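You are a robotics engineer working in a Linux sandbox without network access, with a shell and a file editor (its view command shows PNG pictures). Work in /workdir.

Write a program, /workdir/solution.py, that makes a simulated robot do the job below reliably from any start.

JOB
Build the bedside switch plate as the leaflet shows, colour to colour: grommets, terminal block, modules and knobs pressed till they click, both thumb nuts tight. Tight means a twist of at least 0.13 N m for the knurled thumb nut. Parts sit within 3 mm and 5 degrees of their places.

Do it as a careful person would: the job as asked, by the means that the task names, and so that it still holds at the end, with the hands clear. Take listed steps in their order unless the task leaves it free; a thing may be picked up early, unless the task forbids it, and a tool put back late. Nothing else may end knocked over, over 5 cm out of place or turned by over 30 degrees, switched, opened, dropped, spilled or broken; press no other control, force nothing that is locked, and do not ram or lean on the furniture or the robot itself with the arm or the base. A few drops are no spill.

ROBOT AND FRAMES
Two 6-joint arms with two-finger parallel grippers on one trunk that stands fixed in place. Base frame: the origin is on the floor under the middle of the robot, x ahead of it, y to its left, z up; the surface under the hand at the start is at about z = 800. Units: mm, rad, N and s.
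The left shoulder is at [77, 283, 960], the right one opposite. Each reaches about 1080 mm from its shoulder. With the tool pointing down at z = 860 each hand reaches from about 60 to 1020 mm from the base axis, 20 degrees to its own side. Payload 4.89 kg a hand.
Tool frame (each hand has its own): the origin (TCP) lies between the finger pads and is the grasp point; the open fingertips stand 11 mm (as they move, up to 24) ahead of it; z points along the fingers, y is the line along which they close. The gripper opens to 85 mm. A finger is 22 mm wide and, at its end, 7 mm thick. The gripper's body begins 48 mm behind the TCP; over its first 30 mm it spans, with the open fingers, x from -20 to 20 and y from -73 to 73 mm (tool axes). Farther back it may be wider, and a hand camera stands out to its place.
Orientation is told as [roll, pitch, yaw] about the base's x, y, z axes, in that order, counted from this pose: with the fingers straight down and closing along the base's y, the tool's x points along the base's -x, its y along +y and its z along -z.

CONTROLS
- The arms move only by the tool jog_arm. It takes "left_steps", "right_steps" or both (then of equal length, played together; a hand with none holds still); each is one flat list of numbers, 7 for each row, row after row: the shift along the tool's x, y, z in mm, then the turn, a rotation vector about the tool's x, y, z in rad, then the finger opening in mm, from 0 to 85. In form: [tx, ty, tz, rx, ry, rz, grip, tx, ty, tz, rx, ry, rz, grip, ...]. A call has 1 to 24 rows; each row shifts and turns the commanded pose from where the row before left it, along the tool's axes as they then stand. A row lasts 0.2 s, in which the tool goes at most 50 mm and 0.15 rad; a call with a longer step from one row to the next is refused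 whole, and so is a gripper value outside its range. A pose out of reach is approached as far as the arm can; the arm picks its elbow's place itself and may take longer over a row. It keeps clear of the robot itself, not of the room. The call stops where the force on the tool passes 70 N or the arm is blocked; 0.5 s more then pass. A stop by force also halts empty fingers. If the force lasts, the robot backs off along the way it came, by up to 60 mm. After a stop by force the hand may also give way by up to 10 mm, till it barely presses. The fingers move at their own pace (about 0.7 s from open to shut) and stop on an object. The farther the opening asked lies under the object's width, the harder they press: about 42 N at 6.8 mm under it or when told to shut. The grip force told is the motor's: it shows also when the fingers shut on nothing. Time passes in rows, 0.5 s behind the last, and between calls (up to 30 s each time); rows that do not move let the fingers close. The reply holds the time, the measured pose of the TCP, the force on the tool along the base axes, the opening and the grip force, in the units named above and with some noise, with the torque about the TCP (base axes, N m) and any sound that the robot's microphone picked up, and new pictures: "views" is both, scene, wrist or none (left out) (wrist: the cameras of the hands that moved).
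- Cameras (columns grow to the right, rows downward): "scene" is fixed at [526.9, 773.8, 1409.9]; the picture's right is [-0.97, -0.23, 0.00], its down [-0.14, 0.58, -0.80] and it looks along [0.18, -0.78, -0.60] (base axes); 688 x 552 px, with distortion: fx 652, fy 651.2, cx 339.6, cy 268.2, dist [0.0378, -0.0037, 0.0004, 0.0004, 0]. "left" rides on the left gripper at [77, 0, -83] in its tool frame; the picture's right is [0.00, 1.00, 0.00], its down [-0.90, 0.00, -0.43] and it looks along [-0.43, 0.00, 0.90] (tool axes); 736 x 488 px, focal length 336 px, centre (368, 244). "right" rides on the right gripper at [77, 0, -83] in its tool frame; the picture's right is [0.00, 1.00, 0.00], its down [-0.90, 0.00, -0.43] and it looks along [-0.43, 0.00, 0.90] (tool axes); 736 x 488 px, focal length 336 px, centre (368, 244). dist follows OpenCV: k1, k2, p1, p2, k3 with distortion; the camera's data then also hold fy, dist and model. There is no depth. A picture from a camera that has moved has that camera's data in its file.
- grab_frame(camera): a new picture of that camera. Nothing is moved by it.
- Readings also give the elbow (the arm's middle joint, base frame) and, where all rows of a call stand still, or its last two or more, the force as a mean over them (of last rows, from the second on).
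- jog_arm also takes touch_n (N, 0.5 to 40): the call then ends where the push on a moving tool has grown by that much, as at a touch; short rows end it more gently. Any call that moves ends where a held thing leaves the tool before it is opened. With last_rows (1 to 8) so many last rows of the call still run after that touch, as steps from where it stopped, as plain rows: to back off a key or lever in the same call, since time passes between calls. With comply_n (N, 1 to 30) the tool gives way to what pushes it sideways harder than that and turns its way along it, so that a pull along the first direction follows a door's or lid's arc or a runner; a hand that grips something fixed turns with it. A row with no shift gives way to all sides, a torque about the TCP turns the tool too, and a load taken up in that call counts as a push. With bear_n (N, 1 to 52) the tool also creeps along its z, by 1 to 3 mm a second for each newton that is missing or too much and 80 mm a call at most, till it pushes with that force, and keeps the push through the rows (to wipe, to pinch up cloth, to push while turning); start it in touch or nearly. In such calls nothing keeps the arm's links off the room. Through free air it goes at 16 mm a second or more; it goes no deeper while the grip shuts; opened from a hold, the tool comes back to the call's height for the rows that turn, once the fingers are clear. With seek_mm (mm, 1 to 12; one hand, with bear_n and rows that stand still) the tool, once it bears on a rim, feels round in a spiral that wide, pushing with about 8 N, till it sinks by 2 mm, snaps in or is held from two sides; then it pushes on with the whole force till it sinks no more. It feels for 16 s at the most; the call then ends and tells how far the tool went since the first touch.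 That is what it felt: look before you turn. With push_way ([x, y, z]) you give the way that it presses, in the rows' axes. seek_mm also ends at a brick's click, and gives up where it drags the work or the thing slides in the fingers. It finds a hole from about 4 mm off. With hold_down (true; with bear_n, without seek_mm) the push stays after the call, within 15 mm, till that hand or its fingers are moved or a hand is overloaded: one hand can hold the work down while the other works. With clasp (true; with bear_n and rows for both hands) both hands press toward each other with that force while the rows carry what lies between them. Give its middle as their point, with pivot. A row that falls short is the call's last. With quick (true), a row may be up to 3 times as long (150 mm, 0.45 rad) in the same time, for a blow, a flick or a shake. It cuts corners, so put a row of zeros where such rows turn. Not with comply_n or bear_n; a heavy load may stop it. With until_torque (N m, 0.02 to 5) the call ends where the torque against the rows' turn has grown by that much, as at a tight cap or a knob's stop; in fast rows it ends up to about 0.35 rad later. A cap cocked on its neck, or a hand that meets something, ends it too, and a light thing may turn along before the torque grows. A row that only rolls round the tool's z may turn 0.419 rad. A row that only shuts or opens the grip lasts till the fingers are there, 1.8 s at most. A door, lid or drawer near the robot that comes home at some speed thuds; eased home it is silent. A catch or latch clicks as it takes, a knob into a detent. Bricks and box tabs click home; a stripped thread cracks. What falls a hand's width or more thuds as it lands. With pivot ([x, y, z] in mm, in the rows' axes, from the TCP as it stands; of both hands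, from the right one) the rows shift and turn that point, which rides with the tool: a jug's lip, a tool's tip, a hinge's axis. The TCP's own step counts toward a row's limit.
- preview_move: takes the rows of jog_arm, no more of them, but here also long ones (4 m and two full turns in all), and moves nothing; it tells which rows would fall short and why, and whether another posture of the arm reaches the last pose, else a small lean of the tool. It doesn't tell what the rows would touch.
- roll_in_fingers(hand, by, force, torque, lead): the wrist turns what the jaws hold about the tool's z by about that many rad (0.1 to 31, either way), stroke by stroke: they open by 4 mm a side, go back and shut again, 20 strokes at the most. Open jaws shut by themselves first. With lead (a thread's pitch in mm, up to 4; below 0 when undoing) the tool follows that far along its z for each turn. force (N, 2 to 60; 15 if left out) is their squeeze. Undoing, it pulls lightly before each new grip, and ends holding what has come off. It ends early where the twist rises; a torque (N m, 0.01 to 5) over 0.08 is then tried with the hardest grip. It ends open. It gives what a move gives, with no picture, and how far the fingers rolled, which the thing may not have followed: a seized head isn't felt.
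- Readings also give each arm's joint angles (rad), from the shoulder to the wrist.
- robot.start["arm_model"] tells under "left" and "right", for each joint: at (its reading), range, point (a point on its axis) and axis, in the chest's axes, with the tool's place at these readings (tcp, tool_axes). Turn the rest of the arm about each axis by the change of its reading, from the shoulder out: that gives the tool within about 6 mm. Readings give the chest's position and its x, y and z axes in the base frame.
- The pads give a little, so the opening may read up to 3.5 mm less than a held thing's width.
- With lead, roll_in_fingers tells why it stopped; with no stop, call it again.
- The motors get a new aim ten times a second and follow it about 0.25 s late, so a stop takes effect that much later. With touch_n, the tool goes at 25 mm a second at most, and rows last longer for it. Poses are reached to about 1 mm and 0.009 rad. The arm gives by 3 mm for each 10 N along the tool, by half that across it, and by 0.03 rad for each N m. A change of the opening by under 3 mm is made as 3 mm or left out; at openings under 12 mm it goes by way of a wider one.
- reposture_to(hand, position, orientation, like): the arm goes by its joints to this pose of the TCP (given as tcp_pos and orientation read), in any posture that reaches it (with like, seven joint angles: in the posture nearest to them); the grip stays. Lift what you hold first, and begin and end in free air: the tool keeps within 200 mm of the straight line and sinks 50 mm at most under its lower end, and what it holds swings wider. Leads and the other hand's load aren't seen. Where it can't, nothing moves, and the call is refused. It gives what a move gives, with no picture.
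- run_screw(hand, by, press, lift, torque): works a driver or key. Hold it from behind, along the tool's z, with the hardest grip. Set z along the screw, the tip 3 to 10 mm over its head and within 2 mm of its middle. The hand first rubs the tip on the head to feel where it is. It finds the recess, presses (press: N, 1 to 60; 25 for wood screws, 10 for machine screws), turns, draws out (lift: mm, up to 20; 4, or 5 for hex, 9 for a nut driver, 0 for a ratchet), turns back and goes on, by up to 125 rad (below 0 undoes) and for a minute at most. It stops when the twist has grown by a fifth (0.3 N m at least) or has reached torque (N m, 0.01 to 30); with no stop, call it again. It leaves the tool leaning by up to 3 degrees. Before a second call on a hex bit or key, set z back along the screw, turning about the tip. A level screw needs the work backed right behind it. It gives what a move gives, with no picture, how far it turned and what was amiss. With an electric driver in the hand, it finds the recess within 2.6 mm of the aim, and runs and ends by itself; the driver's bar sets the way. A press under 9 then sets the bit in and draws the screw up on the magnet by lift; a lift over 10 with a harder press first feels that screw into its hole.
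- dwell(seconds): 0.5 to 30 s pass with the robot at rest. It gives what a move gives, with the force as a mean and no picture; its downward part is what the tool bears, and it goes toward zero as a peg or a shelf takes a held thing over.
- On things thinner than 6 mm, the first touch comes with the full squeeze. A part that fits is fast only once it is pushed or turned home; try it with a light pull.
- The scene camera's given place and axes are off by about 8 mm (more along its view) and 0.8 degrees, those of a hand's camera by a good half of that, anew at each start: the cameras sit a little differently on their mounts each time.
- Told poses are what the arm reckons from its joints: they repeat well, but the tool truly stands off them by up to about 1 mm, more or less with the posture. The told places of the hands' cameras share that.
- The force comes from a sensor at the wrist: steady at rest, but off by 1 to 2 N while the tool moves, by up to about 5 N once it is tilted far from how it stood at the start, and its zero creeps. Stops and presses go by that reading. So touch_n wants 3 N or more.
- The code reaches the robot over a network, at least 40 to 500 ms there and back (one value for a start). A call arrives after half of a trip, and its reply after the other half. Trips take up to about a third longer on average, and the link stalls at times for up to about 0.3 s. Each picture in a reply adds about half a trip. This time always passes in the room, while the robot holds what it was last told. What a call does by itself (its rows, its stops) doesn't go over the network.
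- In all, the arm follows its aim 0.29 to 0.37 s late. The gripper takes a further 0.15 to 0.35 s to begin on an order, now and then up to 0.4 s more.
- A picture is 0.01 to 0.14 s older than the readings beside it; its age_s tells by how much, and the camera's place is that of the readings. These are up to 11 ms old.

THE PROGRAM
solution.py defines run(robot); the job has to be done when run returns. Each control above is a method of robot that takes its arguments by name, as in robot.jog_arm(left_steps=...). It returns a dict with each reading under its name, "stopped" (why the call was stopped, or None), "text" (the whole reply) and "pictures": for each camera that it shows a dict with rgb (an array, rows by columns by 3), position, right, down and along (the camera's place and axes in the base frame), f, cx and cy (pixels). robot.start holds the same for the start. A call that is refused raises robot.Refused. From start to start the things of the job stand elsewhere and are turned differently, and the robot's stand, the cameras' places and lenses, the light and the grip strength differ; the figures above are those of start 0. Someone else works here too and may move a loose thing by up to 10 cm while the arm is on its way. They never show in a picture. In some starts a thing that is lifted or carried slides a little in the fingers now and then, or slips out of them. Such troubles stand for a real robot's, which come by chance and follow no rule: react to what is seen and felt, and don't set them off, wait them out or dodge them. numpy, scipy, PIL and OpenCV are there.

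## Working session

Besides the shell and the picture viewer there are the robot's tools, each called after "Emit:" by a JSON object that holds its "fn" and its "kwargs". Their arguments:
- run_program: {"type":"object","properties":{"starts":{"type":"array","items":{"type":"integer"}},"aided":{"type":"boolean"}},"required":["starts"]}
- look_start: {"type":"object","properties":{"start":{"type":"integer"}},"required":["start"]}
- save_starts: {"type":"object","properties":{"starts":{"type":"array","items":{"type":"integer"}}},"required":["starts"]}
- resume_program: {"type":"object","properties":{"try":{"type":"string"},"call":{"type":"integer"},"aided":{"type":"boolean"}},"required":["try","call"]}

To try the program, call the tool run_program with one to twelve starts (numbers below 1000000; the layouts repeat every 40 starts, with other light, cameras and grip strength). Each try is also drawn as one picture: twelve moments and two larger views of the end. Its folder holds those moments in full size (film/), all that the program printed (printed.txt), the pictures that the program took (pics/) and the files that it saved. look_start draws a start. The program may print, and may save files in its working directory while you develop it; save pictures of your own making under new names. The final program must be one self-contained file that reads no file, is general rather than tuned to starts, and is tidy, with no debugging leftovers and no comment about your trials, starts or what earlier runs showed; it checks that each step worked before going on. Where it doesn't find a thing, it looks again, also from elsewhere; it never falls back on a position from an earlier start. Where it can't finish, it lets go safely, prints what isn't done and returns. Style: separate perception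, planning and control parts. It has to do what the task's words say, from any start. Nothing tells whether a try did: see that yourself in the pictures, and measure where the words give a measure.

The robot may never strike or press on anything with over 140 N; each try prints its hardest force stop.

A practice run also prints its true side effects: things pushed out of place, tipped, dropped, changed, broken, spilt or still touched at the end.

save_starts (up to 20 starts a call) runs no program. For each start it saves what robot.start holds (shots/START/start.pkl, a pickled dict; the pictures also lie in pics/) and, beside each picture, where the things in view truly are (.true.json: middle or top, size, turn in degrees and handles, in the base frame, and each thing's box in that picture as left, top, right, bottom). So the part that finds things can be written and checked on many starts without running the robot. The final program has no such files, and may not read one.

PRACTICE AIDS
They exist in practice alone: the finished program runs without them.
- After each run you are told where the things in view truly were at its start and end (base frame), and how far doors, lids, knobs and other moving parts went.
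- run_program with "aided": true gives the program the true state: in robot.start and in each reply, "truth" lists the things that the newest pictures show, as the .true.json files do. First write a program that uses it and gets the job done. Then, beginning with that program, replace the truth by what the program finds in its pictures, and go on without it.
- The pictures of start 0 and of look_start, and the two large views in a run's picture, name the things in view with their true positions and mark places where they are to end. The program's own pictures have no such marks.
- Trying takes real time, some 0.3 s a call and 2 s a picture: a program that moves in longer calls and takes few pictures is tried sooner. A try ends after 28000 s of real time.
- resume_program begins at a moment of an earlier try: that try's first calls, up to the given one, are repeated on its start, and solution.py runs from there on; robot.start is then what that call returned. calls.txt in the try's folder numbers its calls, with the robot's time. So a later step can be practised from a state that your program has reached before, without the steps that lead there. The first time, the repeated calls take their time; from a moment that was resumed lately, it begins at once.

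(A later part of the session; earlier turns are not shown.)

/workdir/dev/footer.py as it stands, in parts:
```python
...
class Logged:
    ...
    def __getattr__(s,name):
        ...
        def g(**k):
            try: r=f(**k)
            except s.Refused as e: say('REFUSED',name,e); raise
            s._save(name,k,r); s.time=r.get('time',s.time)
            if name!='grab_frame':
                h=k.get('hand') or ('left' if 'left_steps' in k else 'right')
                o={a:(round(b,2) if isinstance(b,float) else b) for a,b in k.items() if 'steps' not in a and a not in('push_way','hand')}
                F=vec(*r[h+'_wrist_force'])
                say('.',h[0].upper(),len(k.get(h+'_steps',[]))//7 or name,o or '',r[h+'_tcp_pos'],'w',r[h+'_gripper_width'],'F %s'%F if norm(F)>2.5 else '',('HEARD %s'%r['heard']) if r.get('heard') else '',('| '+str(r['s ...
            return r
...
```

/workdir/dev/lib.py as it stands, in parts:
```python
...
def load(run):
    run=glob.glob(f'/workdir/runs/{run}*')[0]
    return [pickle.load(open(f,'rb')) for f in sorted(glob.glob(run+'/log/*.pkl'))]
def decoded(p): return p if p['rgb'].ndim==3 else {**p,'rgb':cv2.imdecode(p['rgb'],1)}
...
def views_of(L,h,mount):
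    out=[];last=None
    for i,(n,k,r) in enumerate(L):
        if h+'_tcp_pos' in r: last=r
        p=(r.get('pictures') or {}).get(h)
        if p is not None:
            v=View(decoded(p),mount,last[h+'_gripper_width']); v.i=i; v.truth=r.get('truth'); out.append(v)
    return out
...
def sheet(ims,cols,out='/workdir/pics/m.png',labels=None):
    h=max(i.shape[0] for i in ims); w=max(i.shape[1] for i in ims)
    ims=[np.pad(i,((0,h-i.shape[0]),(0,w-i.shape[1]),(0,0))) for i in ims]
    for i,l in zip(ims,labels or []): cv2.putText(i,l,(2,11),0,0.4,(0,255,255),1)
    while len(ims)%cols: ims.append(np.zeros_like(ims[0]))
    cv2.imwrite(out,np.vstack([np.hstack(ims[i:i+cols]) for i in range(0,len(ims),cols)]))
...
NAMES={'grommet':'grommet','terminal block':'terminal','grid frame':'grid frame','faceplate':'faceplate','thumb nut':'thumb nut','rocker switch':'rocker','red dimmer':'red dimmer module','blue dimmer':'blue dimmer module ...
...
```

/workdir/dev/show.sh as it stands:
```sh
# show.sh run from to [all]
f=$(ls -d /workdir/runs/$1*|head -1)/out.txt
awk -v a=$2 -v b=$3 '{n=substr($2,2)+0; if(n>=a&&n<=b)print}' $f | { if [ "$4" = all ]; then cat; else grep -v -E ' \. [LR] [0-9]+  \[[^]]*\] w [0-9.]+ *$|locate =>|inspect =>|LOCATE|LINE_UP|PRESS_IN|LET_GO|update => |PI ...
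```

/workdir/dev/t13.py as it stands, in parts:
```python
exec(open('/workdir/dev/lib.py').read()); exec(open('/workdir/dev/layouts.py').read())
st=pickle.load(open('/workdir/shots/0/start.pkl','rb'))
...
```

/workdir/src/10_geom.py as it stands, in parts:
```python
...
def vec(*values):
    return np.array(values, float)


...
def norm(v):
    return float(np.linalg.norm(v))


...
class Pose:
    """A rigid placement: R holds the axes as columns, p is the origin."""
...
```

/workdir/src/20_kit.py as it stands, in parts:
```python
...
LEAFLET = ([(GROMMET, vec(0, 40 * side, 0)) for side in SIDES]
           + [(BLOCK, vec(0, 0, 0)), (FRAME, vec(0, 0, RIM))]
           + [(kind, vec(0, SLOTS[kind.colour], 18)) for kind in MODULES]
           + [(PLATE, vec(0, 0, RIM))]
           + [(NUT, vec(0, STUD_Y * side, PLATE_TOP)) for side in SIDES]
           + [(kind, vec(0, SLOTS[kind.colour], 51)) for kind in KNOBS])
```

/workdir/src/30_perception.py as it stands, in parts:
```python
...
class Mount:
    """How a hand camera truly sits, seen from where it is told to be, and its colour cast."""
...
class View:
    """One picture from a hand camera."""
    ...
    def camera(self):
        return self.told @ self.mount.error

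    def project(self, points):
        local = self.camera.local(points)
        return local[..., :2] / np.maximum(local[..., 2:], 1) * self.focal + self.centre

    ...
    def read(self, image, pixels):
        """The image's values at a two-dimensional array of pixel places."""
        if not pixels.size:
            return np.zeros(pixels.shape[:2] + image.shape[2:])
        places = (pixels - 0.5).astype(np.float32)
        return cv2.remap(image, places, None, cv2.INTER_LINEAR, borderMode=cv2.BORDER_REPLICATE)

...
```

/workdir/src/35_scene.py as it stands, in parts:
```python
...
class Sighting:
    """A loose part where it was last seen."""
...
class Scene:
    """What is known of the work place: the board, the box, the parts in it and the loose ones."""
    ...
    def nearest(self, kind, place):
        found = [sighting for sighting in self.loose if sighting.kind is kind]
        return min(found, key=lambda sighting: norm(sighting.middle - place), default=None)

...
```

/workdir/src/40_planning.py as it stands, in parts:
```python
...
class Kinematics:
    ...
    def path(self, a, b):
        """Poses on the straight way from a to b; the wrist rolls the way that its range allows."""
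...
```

View /workdir/runs/018_start0/film.png

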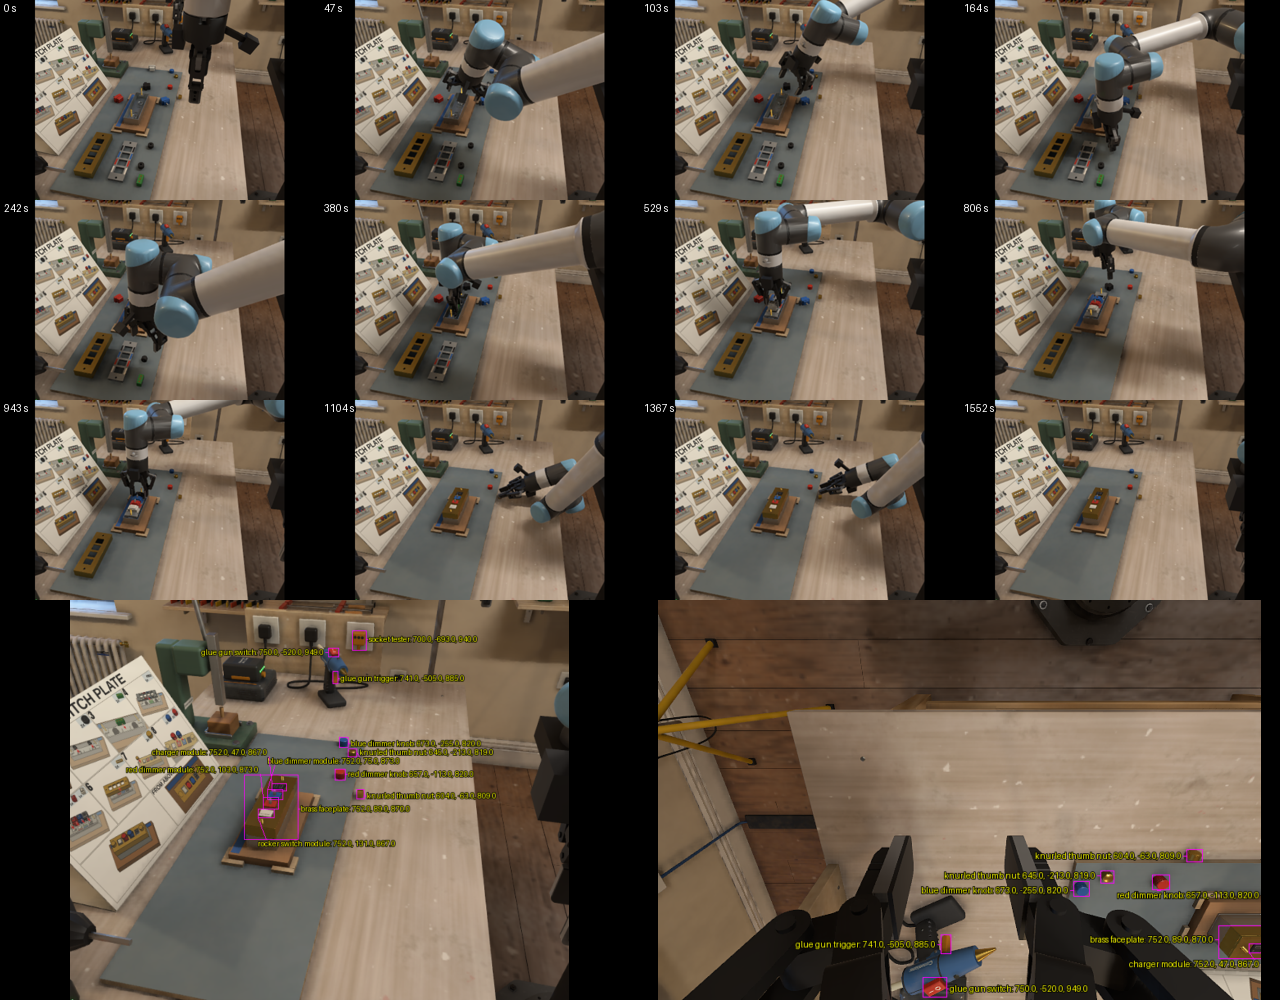

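```bash
cd /workdir; grep -n -E 'FIT_PART|TROUBLE' runs/018_start3/out.txt | cut -c1-120 | head -14; grep -n -E 'FIT_PART|TROUBLE' runs/018_start2/out.txt | cut -c1-120 | head -24; bash dev/show.sh 018_start0 405 423 all | head -50
```

```text
63: 116.6 #57  FIT_PART grommet [ 0. 40.  0.]
169: 242.3 #122 FIT_PART grommet [  0. -40.   0.]
231: 319.7 #159 FIT_PART terminal block [0. 0. 0.]
272: 360.1 #180 FIT_PART grid frame [ 0.  0. 25.]
321: 406.4 #207 FIT_PART rocker switch [ 0. 42. 18.]
400: 494.2 #257 FIT_PART red dimmer [ 0. 14. 18.]
502: 621.6 #321 FIT_PART blue dimmer [  0. -14.  18.]
569: 710.0 #359 FIT_PART charger [  0. -42.  18.]
695: 896.5 #461   TROUBLE in locate : the charger was not found
786:1030.2 #537   TROUBLE in pick_up : the part is no longer where it was
838:1079.9 #567 FIT_PART faceplate [ 0.  0. 25.]
947:1215.1 #657   TROUBLE in locate : the faceplate was not found
1015:1304.0 #722   TROUBLE in locate : the faceplate was not found
1090:1410.0 #792   TROUBLE in locate : the faceplate was not found
63: 117.2 #57  FIT_PART grommet [ 0. 40.  0.]
79: 138.2 #63    TROUBLE in pick_up : the part is no longer where it was
132: 181.7 #91  FIT_PART grommet [  0. -40.   0.]
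214: 291.7 #142 FIT_PART terminal block [0. 0. 0.]
264: 345.8 #171 FIT_PART grid frame [ 0.  0. 25.]
318: 399.2 #202 FIT_PART rocker switch [ 0. 42. 18.]
440: 548.0 #277 FIT_PART red dimmer [ 0. 14. 18.]
540: 658.4 #337 FIT_PART blue dimmer [  0. -14.  18.]
606: 724.0 #374 FIT_PART charger [  0. -42.  18.]
620: 733.0 #380   TROUBLE in pick_up : the part is no longer where it was
763: 922.8 #480 FIT_PART faceplate [ 0.  0. 25.]
816: 972.1 #511 FIT_PART thumb nut [ 0. 68. 49.]
1017:1355.2 #642 FIT_PART thumb nut [  0. -68.  49.]
1210:1619.2 #767   TROUBLE in insert : the part did not go in
1283:1722.1 #809   TROUBLE in insert : the part did not go in
1419:2011.9 #895 FIT_PART red knob [ 0. 14. 51.]
1460:2055.7 #916 FIT_PART blue knob [  0. -14.  51.]
 835.0 #405 . L 21 [735.7, -88.3, 885.5] w 34.1 
 837.6 #406 . L 8 {'touch_n': 4.5} [736.1, -88.4, 848.6] w 34.1 
 840.1 #407 . L 9 {'touch_n': 4} [735.1, -88.8, 841.0] w 34.1 | stopped in row 8 (left hand): TOUCH; the commanded pose now lies on the row's line, as far along as th
 840.1 #407 LET_GO 50.00
 841.6 #408 . L 1 [735.1, -88.8, 841.0] w 49.5 
 843.0 #409 . L 2 [735.3, -88.7, 877.3] w 49.5 
 843.0 #409 LOCATE charger [ 0. -42. 18.]
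 843.0 #409 plan => Carry(left charger lean 0 w 34/50 -> [750. 49. 850.] lean 0 final grip [ 0. -0. 40.8]) (0.1s)
 843.0 #409 INSPECT charger [749. -89. 826.] sc 1.00 e 1.00 f 1.00 tilt 0 ( 90) d [0.6 1.4 2.4] BAD
 845.8 #410 . L 8 [754.7, -88.8, 907.1] w 85.1 
 850.4 #412 . L 15 [749.1, -94.5, 906.6] w 85.1 
 850.4 #413 update => None (0.8s)
 850.4 #413 charger [751. -88. 825.] sc 0.64 e 0.33 f 0.76 tilt 133 ( 0) d [ 2.7 1.6 -2.6] BAD
 850.4 #413 inspect => charger [751. -88. 825.] sc 0.64 e 0.33 f 0.76 tilt 133 ( 0) d [ 2.7 1.6 -2.6] BAD 
 850.4 #413 locate => charger [751. -88. 825.] sc 0.64 e 0.33 f 0.76 tilt 133 ( 0) d [ 2.7 1.6 -2.6] BAD 
 850.4 #413 plan => Carry(left charger lean 29 w 34/41 -> [738. -99. 822.] lean 35 grip [ 0. 21.3 6.4]) (0.4s)
 850.4 #413 PICK_UP Carry(left charger lean 29 w 34/41 -> [738. -99. 822.] lean 35 grip [ 0. 21.3 6.4])
 854.3 #414 . L 5 [726.5, -79.4, 876.7] w 40.5 
 854.3 #415 track => (P[745.7 -98.5 836.3] r[-16.9 146.6 55.2], 0.18) (0.0s)
 857.4 #416 . L 7 {'touch_n': 6} [740.9, -78.3, 845.5] w 40.5 
 858.6 #417 . L 1 [740.5, -78.1, 844.5] w 40.5 
 859.9 #418 . L 1 [740.6, -78.4, 844.0] w 40.7 F [-0.5 1.7 4.3] 
 861.5 #419 . L 1 [740.2, -78.4, 844.8] w 27.5 F [-1.3 0.3 5.3] 
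 863.1 #420 . L 1 [740.2, -78.0, 844.5] w 40.7 
 863.1 #420 TROUBLE in pick_up : the fingers missed the part
 863.1 #420 RECOVER
 863.1 #420 LET_GO 41.00
 864.3 #421 . L 1 [740.2, -78.0, 844.7] w 40.7 
 865.7 #422 . L 2 [741.7, -78.4, 879.2] w 40.7 
 865.7 #422 LOCATE charger [ 0. -42. 18.]
 865.7 #422 plan => Carry(left charger lean 29 w 34/41 -> [738. -99. 822.] lean 35 grip [ 0. 21.3 6.4]) (0.4s)
 865.7 #422 INSPECT charger [750. -88. 825.] sc 0.64 e 0.33 f 0.76 tilt 133 ( 0) d [ 2.2 2.1 -2.6] BAD
 868.2 #423 . L 5 [751.2, -94.9, 904.9] w 85.1 
```

```bash
cd /workdir; for s in 0 2 3; do echo == $s; grep -E 'inspect =>' runs/018_start$s/out.txt | sed -E 's/ +/ /g; s/inspect => //' | awk '{k=$3 $4 $5 $6 $7; if(k!=p)print; p=k}' | cut -c1-110 | head -34; done
```

```text
== 0
 150.9 #61 grommet [659. 246. 818.] sc 1.27 e 0.78 f 0.89 tilt 0 ( 0) d [-1.5 1. -1.6] 
 206.1 #90 grommet [670. 329. 821.] sc 1.02 e 0.54 f 0.89 tilt 180 ( 0) d [0.1 0.3 1.2] BAD 
 246.2 #107 grommet [666. 302. 820.] sc 1.02 e 0.59 f 0.87 tilt 90 ( 90) d [-0.9 0.7 -0.6] 
 287.8 #126 grommet [666. 270. 820.] sc 1.26 e 0.76 f 0.91 tilt 0 ( 0) d [ 0.2 1.1 -0.3] 
 340.1 #155 terminal block [659. 377. 819.] sc 1.29 e 0.73 f 0.73 tilt 0 ( 0) d [-0.1 0.4 0. ] 
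 393.4 #187 grid frame [730. 316. 815.] sc 1.41 e 0.86 f 0.79 tilt 0 ( 0) d [-0.1 0.6 -1.2] 
 453.8 #218 rocker switch [ 773. -257. 822.] sc 1.06 e 0.59 f 0.89 tilt 90 ( 90) d [-0.8 1.5 -1.6] 
 495.8 #235 rocker switch [ 749. -207. 826.] sc 1.18 e 0.69 f 0.92 tilt 0 ( 0) d [-1. 1.8 -1.6] 
 563.6 #268 red dimmer [857. 22. 823.] sc 0.98 e 0.52 f 0.84 tilt 90 ( 90) d [ 0.5 1.1 -0.8] 
 600.7 #287 red dimmer [706. 272. 823.] sc 1.06 e 0.58 f 0.89 tilt 90 ( 90) d [-0.1 0.4 -1.3] 
 640.2 #306 red dimmer [705. 303. 832.] sc 1.13 e 0.62 f 0.84 tilt 0 ( 0) d [-0.5 0.2 -1.7] 
 689.1 #333 blue dimmer [656. 5. 822.] sc 0.93 e 0.46 f 0.85 tilt 90 ( 90) d [ 0. 0.6 -1.7] 
 727.3 #349 blue dimmer [535. 32. 821.] sc 0.98 e 0.54 f 0.69 tilt 0 ( 0) d [ 0.1 0.9 -1.2] 
 777.2 #376 charger [760. -89. 823.] sc 0.96 e 0.53 f 0.90 tilt 90 ( 90) d [ 0.8 0.7 -1.5] 
 811.2 #395 charger [749. -89. 822.] sc 0.97 e 0.55 f 0.90 tilt 90 ( 90) d [ 0.9 1.1 -1.6] 
 850.4 #413 charger [751. -88. 825.] sc 0.64 e 0.33 f 0.76 tilt 133 ( 0) d [ 2.7 1.6 -2.6] BAD 
 872.8 #426 charger [754. -89. 825.] sc 0.63 e 0.31 f 0.78 tilt 133 ( 0) d [ 3.7 0.9 -3.1] BAD 
 904.9 #437 charger [756. -95. 826.] sc 1.02 e 0.62 f 0.77 tilt 0 ( 0) d [-1.4 1.3 -2.3] 
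 959.5 #464 faceplate [825. 316. 823.] sc 1.30 e 0.83 f 0.75 tilt 0 ( 0) d [ 0.1 0.6 -1.4] 
1024.0 #497 thumb nut [603. -62. 809.] sc 1.10 e 0.58 f 0.80 tilt 90 ( 90) d [-0.8 1.4 -0.4] 
1053.0 #511 thumb nut [604. -62. 809.] sc 1.03 e 0.56 f 0.85 tilt 90 ( 90) d [-0.1 1.5 -0.2] 
1357.2 #641 thumb nut [604. -62. 808.] sc 0.98 e 0.56 f 0.85 tilt 91 ( 90) d [-0.1 1.4 -0.7] 
1388.9 #654 thumb nut [604. -62. 809.] sc 0.98 e 0.56 f 0.84 tilt 90 ( 90) d [-0.1 1.3 -0.4] 
== 2
 134.0 #61 grommet [610. 195. 821.] sc 1.29 e 0.77 f 0.90 tilt 0 ( 0) d [-0.3 -0.3 1. ] 
 152.8 #73 grommet [610. 245. 821.] sc 1.30 e 0.77 f 0.88 tilt 0 ( 0) d [-0.5 -0.4 0.6] 
 187.9 #95 grommet [614. 141. 821.] sc 1.23 e 0.76 f 0.90 tilt 0 ( 0) d [-0.2 0.1 0.8] 
 302.6 #147 terminal block [628. 307. 819.] sc 1.44 e 0.86 f 0.77 tilt 0 ( 0) d [-0.5 0.5 0.4] 
 352.0 #175 grid frame [680. 265. 815.] sc 1.42 e 0.89 f 0.76 tilt 0 ( 0) d [-0.5 0.5 -0.8] 
 414.9 #208 rocker switch [ 701. -331. 820.] sc 1.00 e 0.60 f 0.83 tilt 88 ( 90) d [-0.8 -0.8 -0.3] 
 443.2 #223 rocker switch [ 745. -199. 824.] sc 1.11 e 0.70 f 0.83 tilt 90 ( 90) d [-1.2 -0.2 0. ] 
 469.9 #238 rocker switch [ 744. -201. 824.] sc 1.03 e 0.64 f 0.92 tilt 90 ( 90) d [-0.8 -0.7 0.1] 
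 513.3 #256 rocker switch [ 615. -230. 828.] sc 1.06 e 0.60 f 0.87 tilt 0 ( 0) d [-0.9 -0.5 0.1] 
 556.5 #281 red dimmer [836. -92. 824.] sc 1.04 e 0.57 f 0.86 tilt 90 ( 90) d [-0.7 -0.5 -0. ] 
 586.2 #296 red dimmer [ 744. -199. 824.] sc 1.07 e 0.59 f 0.88 tilt 90 ( 90) d [-0.4 -0.2 0.2] 
 621.6 #312 red dimmer [654. 220. 834.] sc 1.06 e 0.56 f 0.83 tilt 0 ( 0) d [-0.1 -0.6 0.1] 
 664.4 #341 blue dimmer [584. -85. 824.] sc 0.97 e 0.52 f 0.82 tilt 90 ( 90) d [-0.4 -0.2 0.2] 
 695.1 #357 blue dimmer [485. -50. 822.] sc 1.08 e 0.61 f 0.75 tilt 0 ( 0) d [-0.3 0.2 -0. ] 
 730.5 #378 charger [ 735. -116. 819.] sc 0.62 e 0.30 f 0.93 tilt 113 ( 90) d [ 3.5 -1.5 -4.9] BAD 
 741.5 #386 charger [ 732. -115. 824.] sc 0.94 e 0.52 f 0.86 tilt 90 ( 90) d [-0.4 -0.6 0.4] 
 888.4 #459 charger [ 699. -140. 828.] sc 0.99 e 0.60 f 0.76 tilt 0 ( 0) d [-0.7 -0.2 -0.5] 
 934.4 #485 faceplate [775. 266. 823.] sc 1.25 e 0.79 f 0.75 tilt 0 ( 0) d [-0.5 0.6 -0.9] 
1000.7 #525 thumb nut [ 592. -299. 818.] sc 0.87 e 0.39 f 0.80 tilt 77 ( 0) d [-1.7 -0.9 -0.8] BAD 
1033.8 #542 thumb nut [ 617. -257. 822.] sc 0.99 e 0.55 f 0.77 tilt 90 ( 90) d [-1.1 -0.5 -0.2] 
1076.3 #564 thumb nut [ 699. -139. 819.] sc 0.82 e 0.33 f 0.82 tilt 83 ( 0) d [-2. 0.2 -0.3] BAD 
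1113.7 #584 thumb nut [ 703. -138. 822.] sc 1.06 e 0.54 f 0.77 tilt 90 ( 90) d [-0.2 -0.5 -0. ] 
1148.6 #600 thumb nut [ 615. -110. 820.] sc 1.18 e 0.67 f 0.73 tilt 0 ( 0) d [-1.1 -0.7 0.7] 
1368.8 #649 thumb nut [ 792. -302. 819.] sc 0.92 e 0.44 f 0.77 tilt 69 ( 0) d [-2.3 -0.3 0.4] BAD 
1410.8 #670 thumb nut [ 701. -144. 822.] sc 1.09 e 0.60 f 0.70 tilt 90 ( 90) d [ 0.5 1.5 -0.2] 
1449.9 #689 thumb nut [ 614. -109. 821.] sc 0.89 e 0.42 f 0.78 tilt 72 (180) d [-2.4 -0. 2.1] BAD 
1489.0 #711 thumb nut [ 620. -111. 822.] sc 1.05 e 0.55 f 0.78 tilt 90 ( 90) d [ 1.2 -1.3 -0.2] 
1527.1 #730 thumb nut [ 614. -110. 822.] sc 1.06 e 0.72 f 0.72 tilt 1 (180) d [-1.2 -0.7 3.3] BAD 
1634.6 #776 thumb nut [ 700. -138. 821.] sc 1.08 e 0.71 f 0.76 tilt 0 (180) d [-0.8 -0.3 1.9] BAD 
1742.2 #820 thumb nut [ 699. -140. 821.] sc 0.89 e 0.41 f 0.78 tilt 73 (180) d [-0.9 -2. 2.4] BAD 
1775.2 #841 thumb nut [ 701. -137. 822.] sc 1.08 e 0.57 f 0.77 tilt 90 ( 90) d [-0.5 -0.5 -0.1] 
1813.8 #859 thumb nut [ 615. -110. 820.] sc 1.28 e 0.71 f 0.76 tilt 0 ( 0) d [-0.1 0.4 0.7] 
2018.2 #899 red knob [ 677. -228. 820.] sc 1.43 e 0.81 f 0.87 tilt 0 ( 0) d [-0.9 -0.3 0.5] 
2061.9 #920 blue knob [ 636. -172. 820.] sc 1.39 e 0.74 f 0.92 tilt 0 ( 0) d [-0.5 -0.6 0. ] 
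== 3
 132.2 #61 grommet [668. 79. 824.] sc 0.94 e 0.56 f 0.90 tilt 179 ( 0) d [-0. -0.9 3.9] BAD 
 174.0 #82 grommet [665. 144. 821.] sc 1.07 e 0.60 f 0.85 tilt 90 ( 90) d [-1.1 -0.3 -1.1] 
 207.5 #98 grommet [665. 140. 820.] sc 1.34 e 0.82 f 0.89 tilt 0 ( 0) d [-0.8 0. 0.1] 
 248.1 #126 grommet [655. 197. 820.] sc 1.30 e 0.78 f 0.88 tilt 0 ( 0) d [-0.5 -0.3 0. ] 
 326.2 #163 terminal block [660. 254. 820.] sc 1.31 e 0.75 f 0.74 tilt 0 ( 0) d [-0.4 -0.3 1. ] 
 370.8 #185 grid frame [729. 214. 815.] sc 1.35 e 0.84 f 0.76 tilt 0 ( 0) d [-0.9 -0.2 -0.7] 
 422.0 #213 rocker switch [ 869. -268. 823.] sc 1.01 e 0.55 f 0.94 tilt 90 ( 90) d [ 0.1 -0.3 -0.6] 
 458.1 #233 rocker switch [ 750. -192. 827.] sc 1.11 e 0.72 f 0.63 tilt 0 ( 0) d [ 0.2 -0.8 -0.6] 
 507.4 #262 red dimmer [847. 55. 823.] sc 0.97 e 0.51 f 0.84 tilt 90 ( 90) d [-0.8 -0.5 -0.8] 
 537.5 #281 red dimmer [704. 199. 823.] sc 1.07 e 0.59 f 0.89 tilt 90 ( 90) d [-1.1 0.1 -0.6] 
 572.6 #299 red dimmer [704. 199. 833.] sc 1.13 e 0.63 f 0.82 tilt 0 ( 0) d [-1.1 0.3 -0.6] 
 633.4 #326 blue dimmer [ 829. -322. 824.] sc 1.06 e 0.57 f 0.90 tilt 90 ( 90) d [ 0.2 -1. -0.2] 
 666.7 #342 blue dimmer [ 750. -192. 834.] sc 1.16 e 0.64 f 0.85 tilt 0 ( 0) d [-0.2 -1. 0.4] 
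 715.8 #363 charger [ 847. -176. 824.] sc 0.94 e 0.52 f 0.90 tilt 90 ( 90) d [-0.3 -0.4 -0.3] 
1025.1 #535 charger [ 753. -193. 828.] sc 0.68 e 0.40 f 0.64 tilt 0 ( 0) d [ 2.9 -3.2 0.3] BAD 
1037.8 #543 charger [ 750. -190. 828.] sc 0.99 e 0.61 f 0.67 tilt 0 ( 0) d [ 0.2 -0.1 -0.2] 
1091.5 #572 faceplate [826. 234. 823.] sc 1.27 e 0.80 f 0.76 tilt 0 ( 0) d [-0.2 -0.3 -0.7] 
```

```bash
cd /workdir; bash dev/show.sh 018_start3 567 625 | head -50
```

```text
1079.9 #567 insert => True 
1079.9 #567 fit_part => True 
1079.9 #567 FIT_PART faceplate [ 0. 0. 25.]
1079.9 #567 plan => Carry(left faceplate lean 0 w 56/72 -> [750. -11. 858.] lean 0 final grip [ 0. 0. 26.7]) (0.0s)
1084.1 #568 INSPECT faceplate [827. 236. 824.] sc 1.24 e 0.78 f 0.78 tilt 0 ( 0) d [-0.3 -0.3 -0.2] 
1091.5 #572 faceplate [826. 234. 823.] sc 1.27 e 0.80 f 0.76 tilt 0 ( 0) d [-0.2 -0.3 -0.7] 
1091.5 #572 plan => Carry(left faceplate lean 0 w 56/72 -> [749. -10. 858.] lean 0 final grip [ 0. 0. 26.7]) (0.0s)
1094.1 #574 track => (P[825.6 233.8 811.6] r[ 0.2 -0.2 1.6], 0.85) (0.0s)
1096.4 #575 . L 7 {'touch_n': 6} [826.4, 233.8, 840.3] w 72.4 
1102.5 #580 . L 3 {'touch_n': 12} [825.8, 233.4, 850.1] w 56.0 
1106.5 #582 track => (P[748.7 -10.1 904.7] r[-0. 0. -0.1], 0.69) (0.0s)
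1107.6 #583 line_up => P[749.6 -10.4 857.5] r[ 0. -0. -0.1] 
1107.6 #583 grip P[ 0.4 -0.2 27. ] r[-127.1 -127.1 0.4] mount-box P[749.3 -10.4 832.5] r[-0. 0. -0.1]
1109.3 #584 . L 5 {'touch_n': 6} [750.0, -10.7, 909.7] w 56.0 
1109.3 #585 track => (P[749.8 -10.7 883.1] r[-0.1 0.1 -0.1], 0.76) (0.0s)
1110.5 #586 line_up => P[749.6 -10.6 857.5] r[-0. -0. -0.1] 
1110.5 #586 grip P[ 0.4 -0.1 27. ] r[-127.2 -127. 0.4] mount-box P[749.3 -10.4 832.5] r[-0. 0. -0.1]
1112.6 #587 . L 12 {'touch_n': 4.5} [750.0, -11.3, 896.2] w 56.0 | stopped in row 8 (left hand): TOUCH; the commanded pose now lies on the row's line, as far along as th
1122.5 #588 . L 7 {'bear_n': 8, 'seek_mm': 4} [746.8, -14.7, 883.9] w 56.0 | stopped in row 7 (left hand): it sank and bears again, or is held from two sides; the commanded pose is now the m
1122.5 #588 press_in => True 
1125.6 #590 insert => False 
1125.6 #590 SECURE faceplate [ 0. 0. 25.]
1125.6 #590 SEE_SEATED faceplate [ 0. 0. 25.]
1131.3 #594 secure => False 
1142.5 #600 missing ['faceplate']
1154.5 #606 missing ['faceplate']
1154.5 #606 SWEEP left (-70, 80)
1166.1 #618 sweep => [6 views] 
1166.1 #618 missing ['faceplate']
1166.1 #618 SWEEP right (-70, 80)
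```

```bash
cd /workdir; cat > dev/cases.py <<'E'
# extracts close-view cases from aided runs into cases/*.pk
exec(open('/workdir/dev/lib.py').read())
import re
os.makedirs('/workdir/cases',exist_ok=True)
kinds=[k for k,_ in LEAFLET]
for run in sys.argv[1:]:
  for d in sorted(glob.glob(f'/workdir/runs/{run}*')):
    lines=open(d+'/out.txt').read().split('\n'); start=None; seen=set()
    for l in lines:
        m=re.match(r'\s*[\d.]+ #(\d+)\s+(INSPECT|inspect =>) ([a-z ]+?)\s+\[([^]]*)\]',l)
        if not m: continue
        n=int(m[1]); place=vec(*map(float,m[4].split()))
        if m[2]=='INSPECT': start=n; continue
        L=[(i,pickle.load(open(d+'/log/%04d.pkl'%i,'rb'))) for i in range(start,n+1)]
        pics=[];T=[];w={}
        for i,(name,k,r) in L:
            for h in ('left','right'):
                if h+'_gripper_width' in r: w[h]=r[h+'_gripper_width']
            if i>start and name=='grab_frame':
                h=k['camera']; pics.append((h,r['pictures'][h],w.get(h,85))); T=(r.get('truth') or [])+T
        T=[t for t in T if NAMES[m[3]] in t['name'] and norm(vec(*t['centre'])-place)<20]
        if not T: continue
        key=(m[3],tuple(T[0]['centre']),T[0]['tilt'],pics[0][0])
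        if key in seen: continue
        seen.add(key)
        st=pickle.load(open(d+'/log/state%04d.pk'%n,'rb'))
        pickle.dump(dict(kind=m[3],truth=T[0],pics=pics,state=st),open('/workdir/cases/%s_%04d_%s.pk'%(os.path.basename(d).replace('start','s'),n,m[3].replace(' ','')),'wb'))
E
cat >> dev/lib.py <<'E'
KINDS=[k for k,_ in LEAFLET]
def scene_of(st):
    sc=Scene(Pose(*st['box'])); sc.board=Pose(*st['board']); sc.fitted=LEAFLET[:st['fitted']]
    sc.loose=[Sighting(KINDS[i],Pose(R,p),1,1,1) for i,R,p in st['loose']]
    M={}
    for h,(R,p,cast,*_) in st['mounts'].items(): M[h]=Mount(); M[h].error=Pose(R,p); M[h].cast=cast
    return sc,M
def case(f):
    c=pickle.load(open(f,'rb')); sc,M=scene_of(c['state']); kind=[k for k in KINDS if k.name==c['kind']][0]
    V=[View(decoded(p),M[h],w) for h,p,w in c['pics']]; t=c['truth']
    s=sc.nearest(kind,vec(*t['centre']))
    if s and norm(s.middle-t['centre'])<25: sc.loose.remove(s)
    return sc,kind,V,t
def crop(v,p,half=22,size=150,gamma=1.0):
    c=v.project(vec(*p)); r=half*v.focal/norm(vec(*p)-v.camera.p); k=size/(2*r)
    im=cv2.warpAffine(v.rgb[...,::-1].copy(),np.array([[k,0,size/2-k*(c[0]-.5)-.5],[0,k,size/2-k*(c[1]-.5)-.5]]),(size,size),flags=cv2.INTER_CUBIC)
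    return (255*(im/255.)**gamma).astype(np.uint8)
def run_views(run,a,b):
    d=glob.glob(f'/workdir/runs/{run}*')[0]
    st=[f for f in sorted(glob.glob(d+'/log/state*.pk')) if int(f[-7:-3])<=b][-1]
    sc,M=scene_of(pickle.load(open(st,'rb'))); V=[]; w={}
    for i in range(max(a-6,0),b+1):
        name,k,r=pickle.load(open(d+'/log/%04d.pkl'%i,'rb'))
        for h in ('left','right'):
            if h+'_gripper_width' in r: w[h]=r[h+'_gripper_width']
        if i>=a and name=='grab_frame':
            h=k['camera']; v=View(decoded(r['pictures'][h]),M[h],w[h]); v.i=i; v.truth=r.get('truth'); V.append(v)
    return sc,V
E
python3 dev/cases.py 018; ls cases | wc -l
cat > dev/t20.py <<'E'
exec(open('/workdir/dev/lib.py').read())
ims=[];lab=[]
for f in sorted(glob.glob('/workdir/cases/*'+sys.argv[1]+'*'))[:int(sys.argv[4]) if len(sys.argv)>4 else 99]:
    sc,kind,V,t=case(f)
    for v in V[-3:]: ims.append(crop(v,t['centre'],float(sys.argv[2]),150,float(sys.argv[3]))); lab.append(f.split('/')[-1][4:12]+' t%d'%t['tilt'])
sheet(ims,9,labels=lab)
E
python3 dev/t20.py thumbnut 15 0.8
```

```text
69
```

View /workdir/pics/m.png

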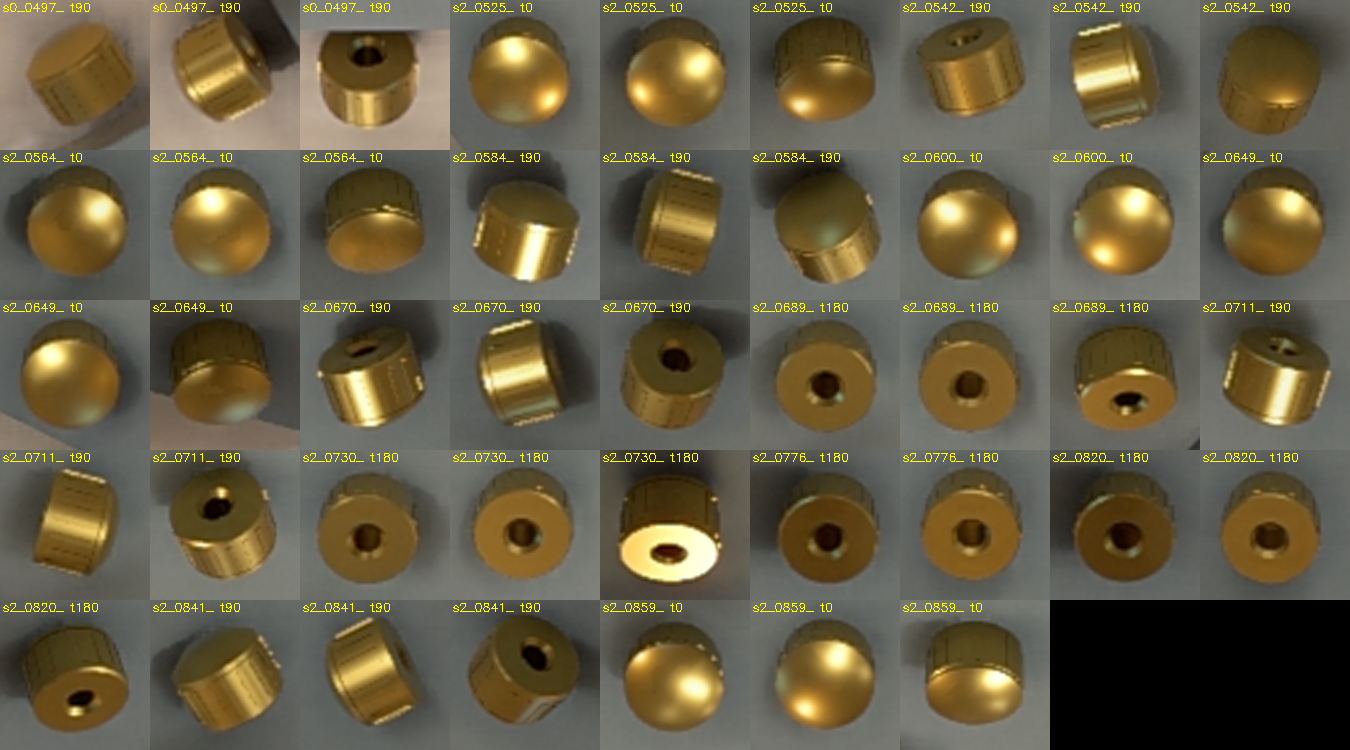

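```bash
cd /workdir; python3 dev/t20.py grommet 15 0.5; cp pics/m.png pics/m1.png; python3 dev/t20.py charger 32 0.5; python3 -c "
import cv2,numpy as np
cv2.imwrite('/workdir/pics/m.png',np.vstack([cv2.imread('/workdir/pics/m1.png'),cv2.imread('/workdir/pics/m.png')]))"
```

```text
(no output)
```

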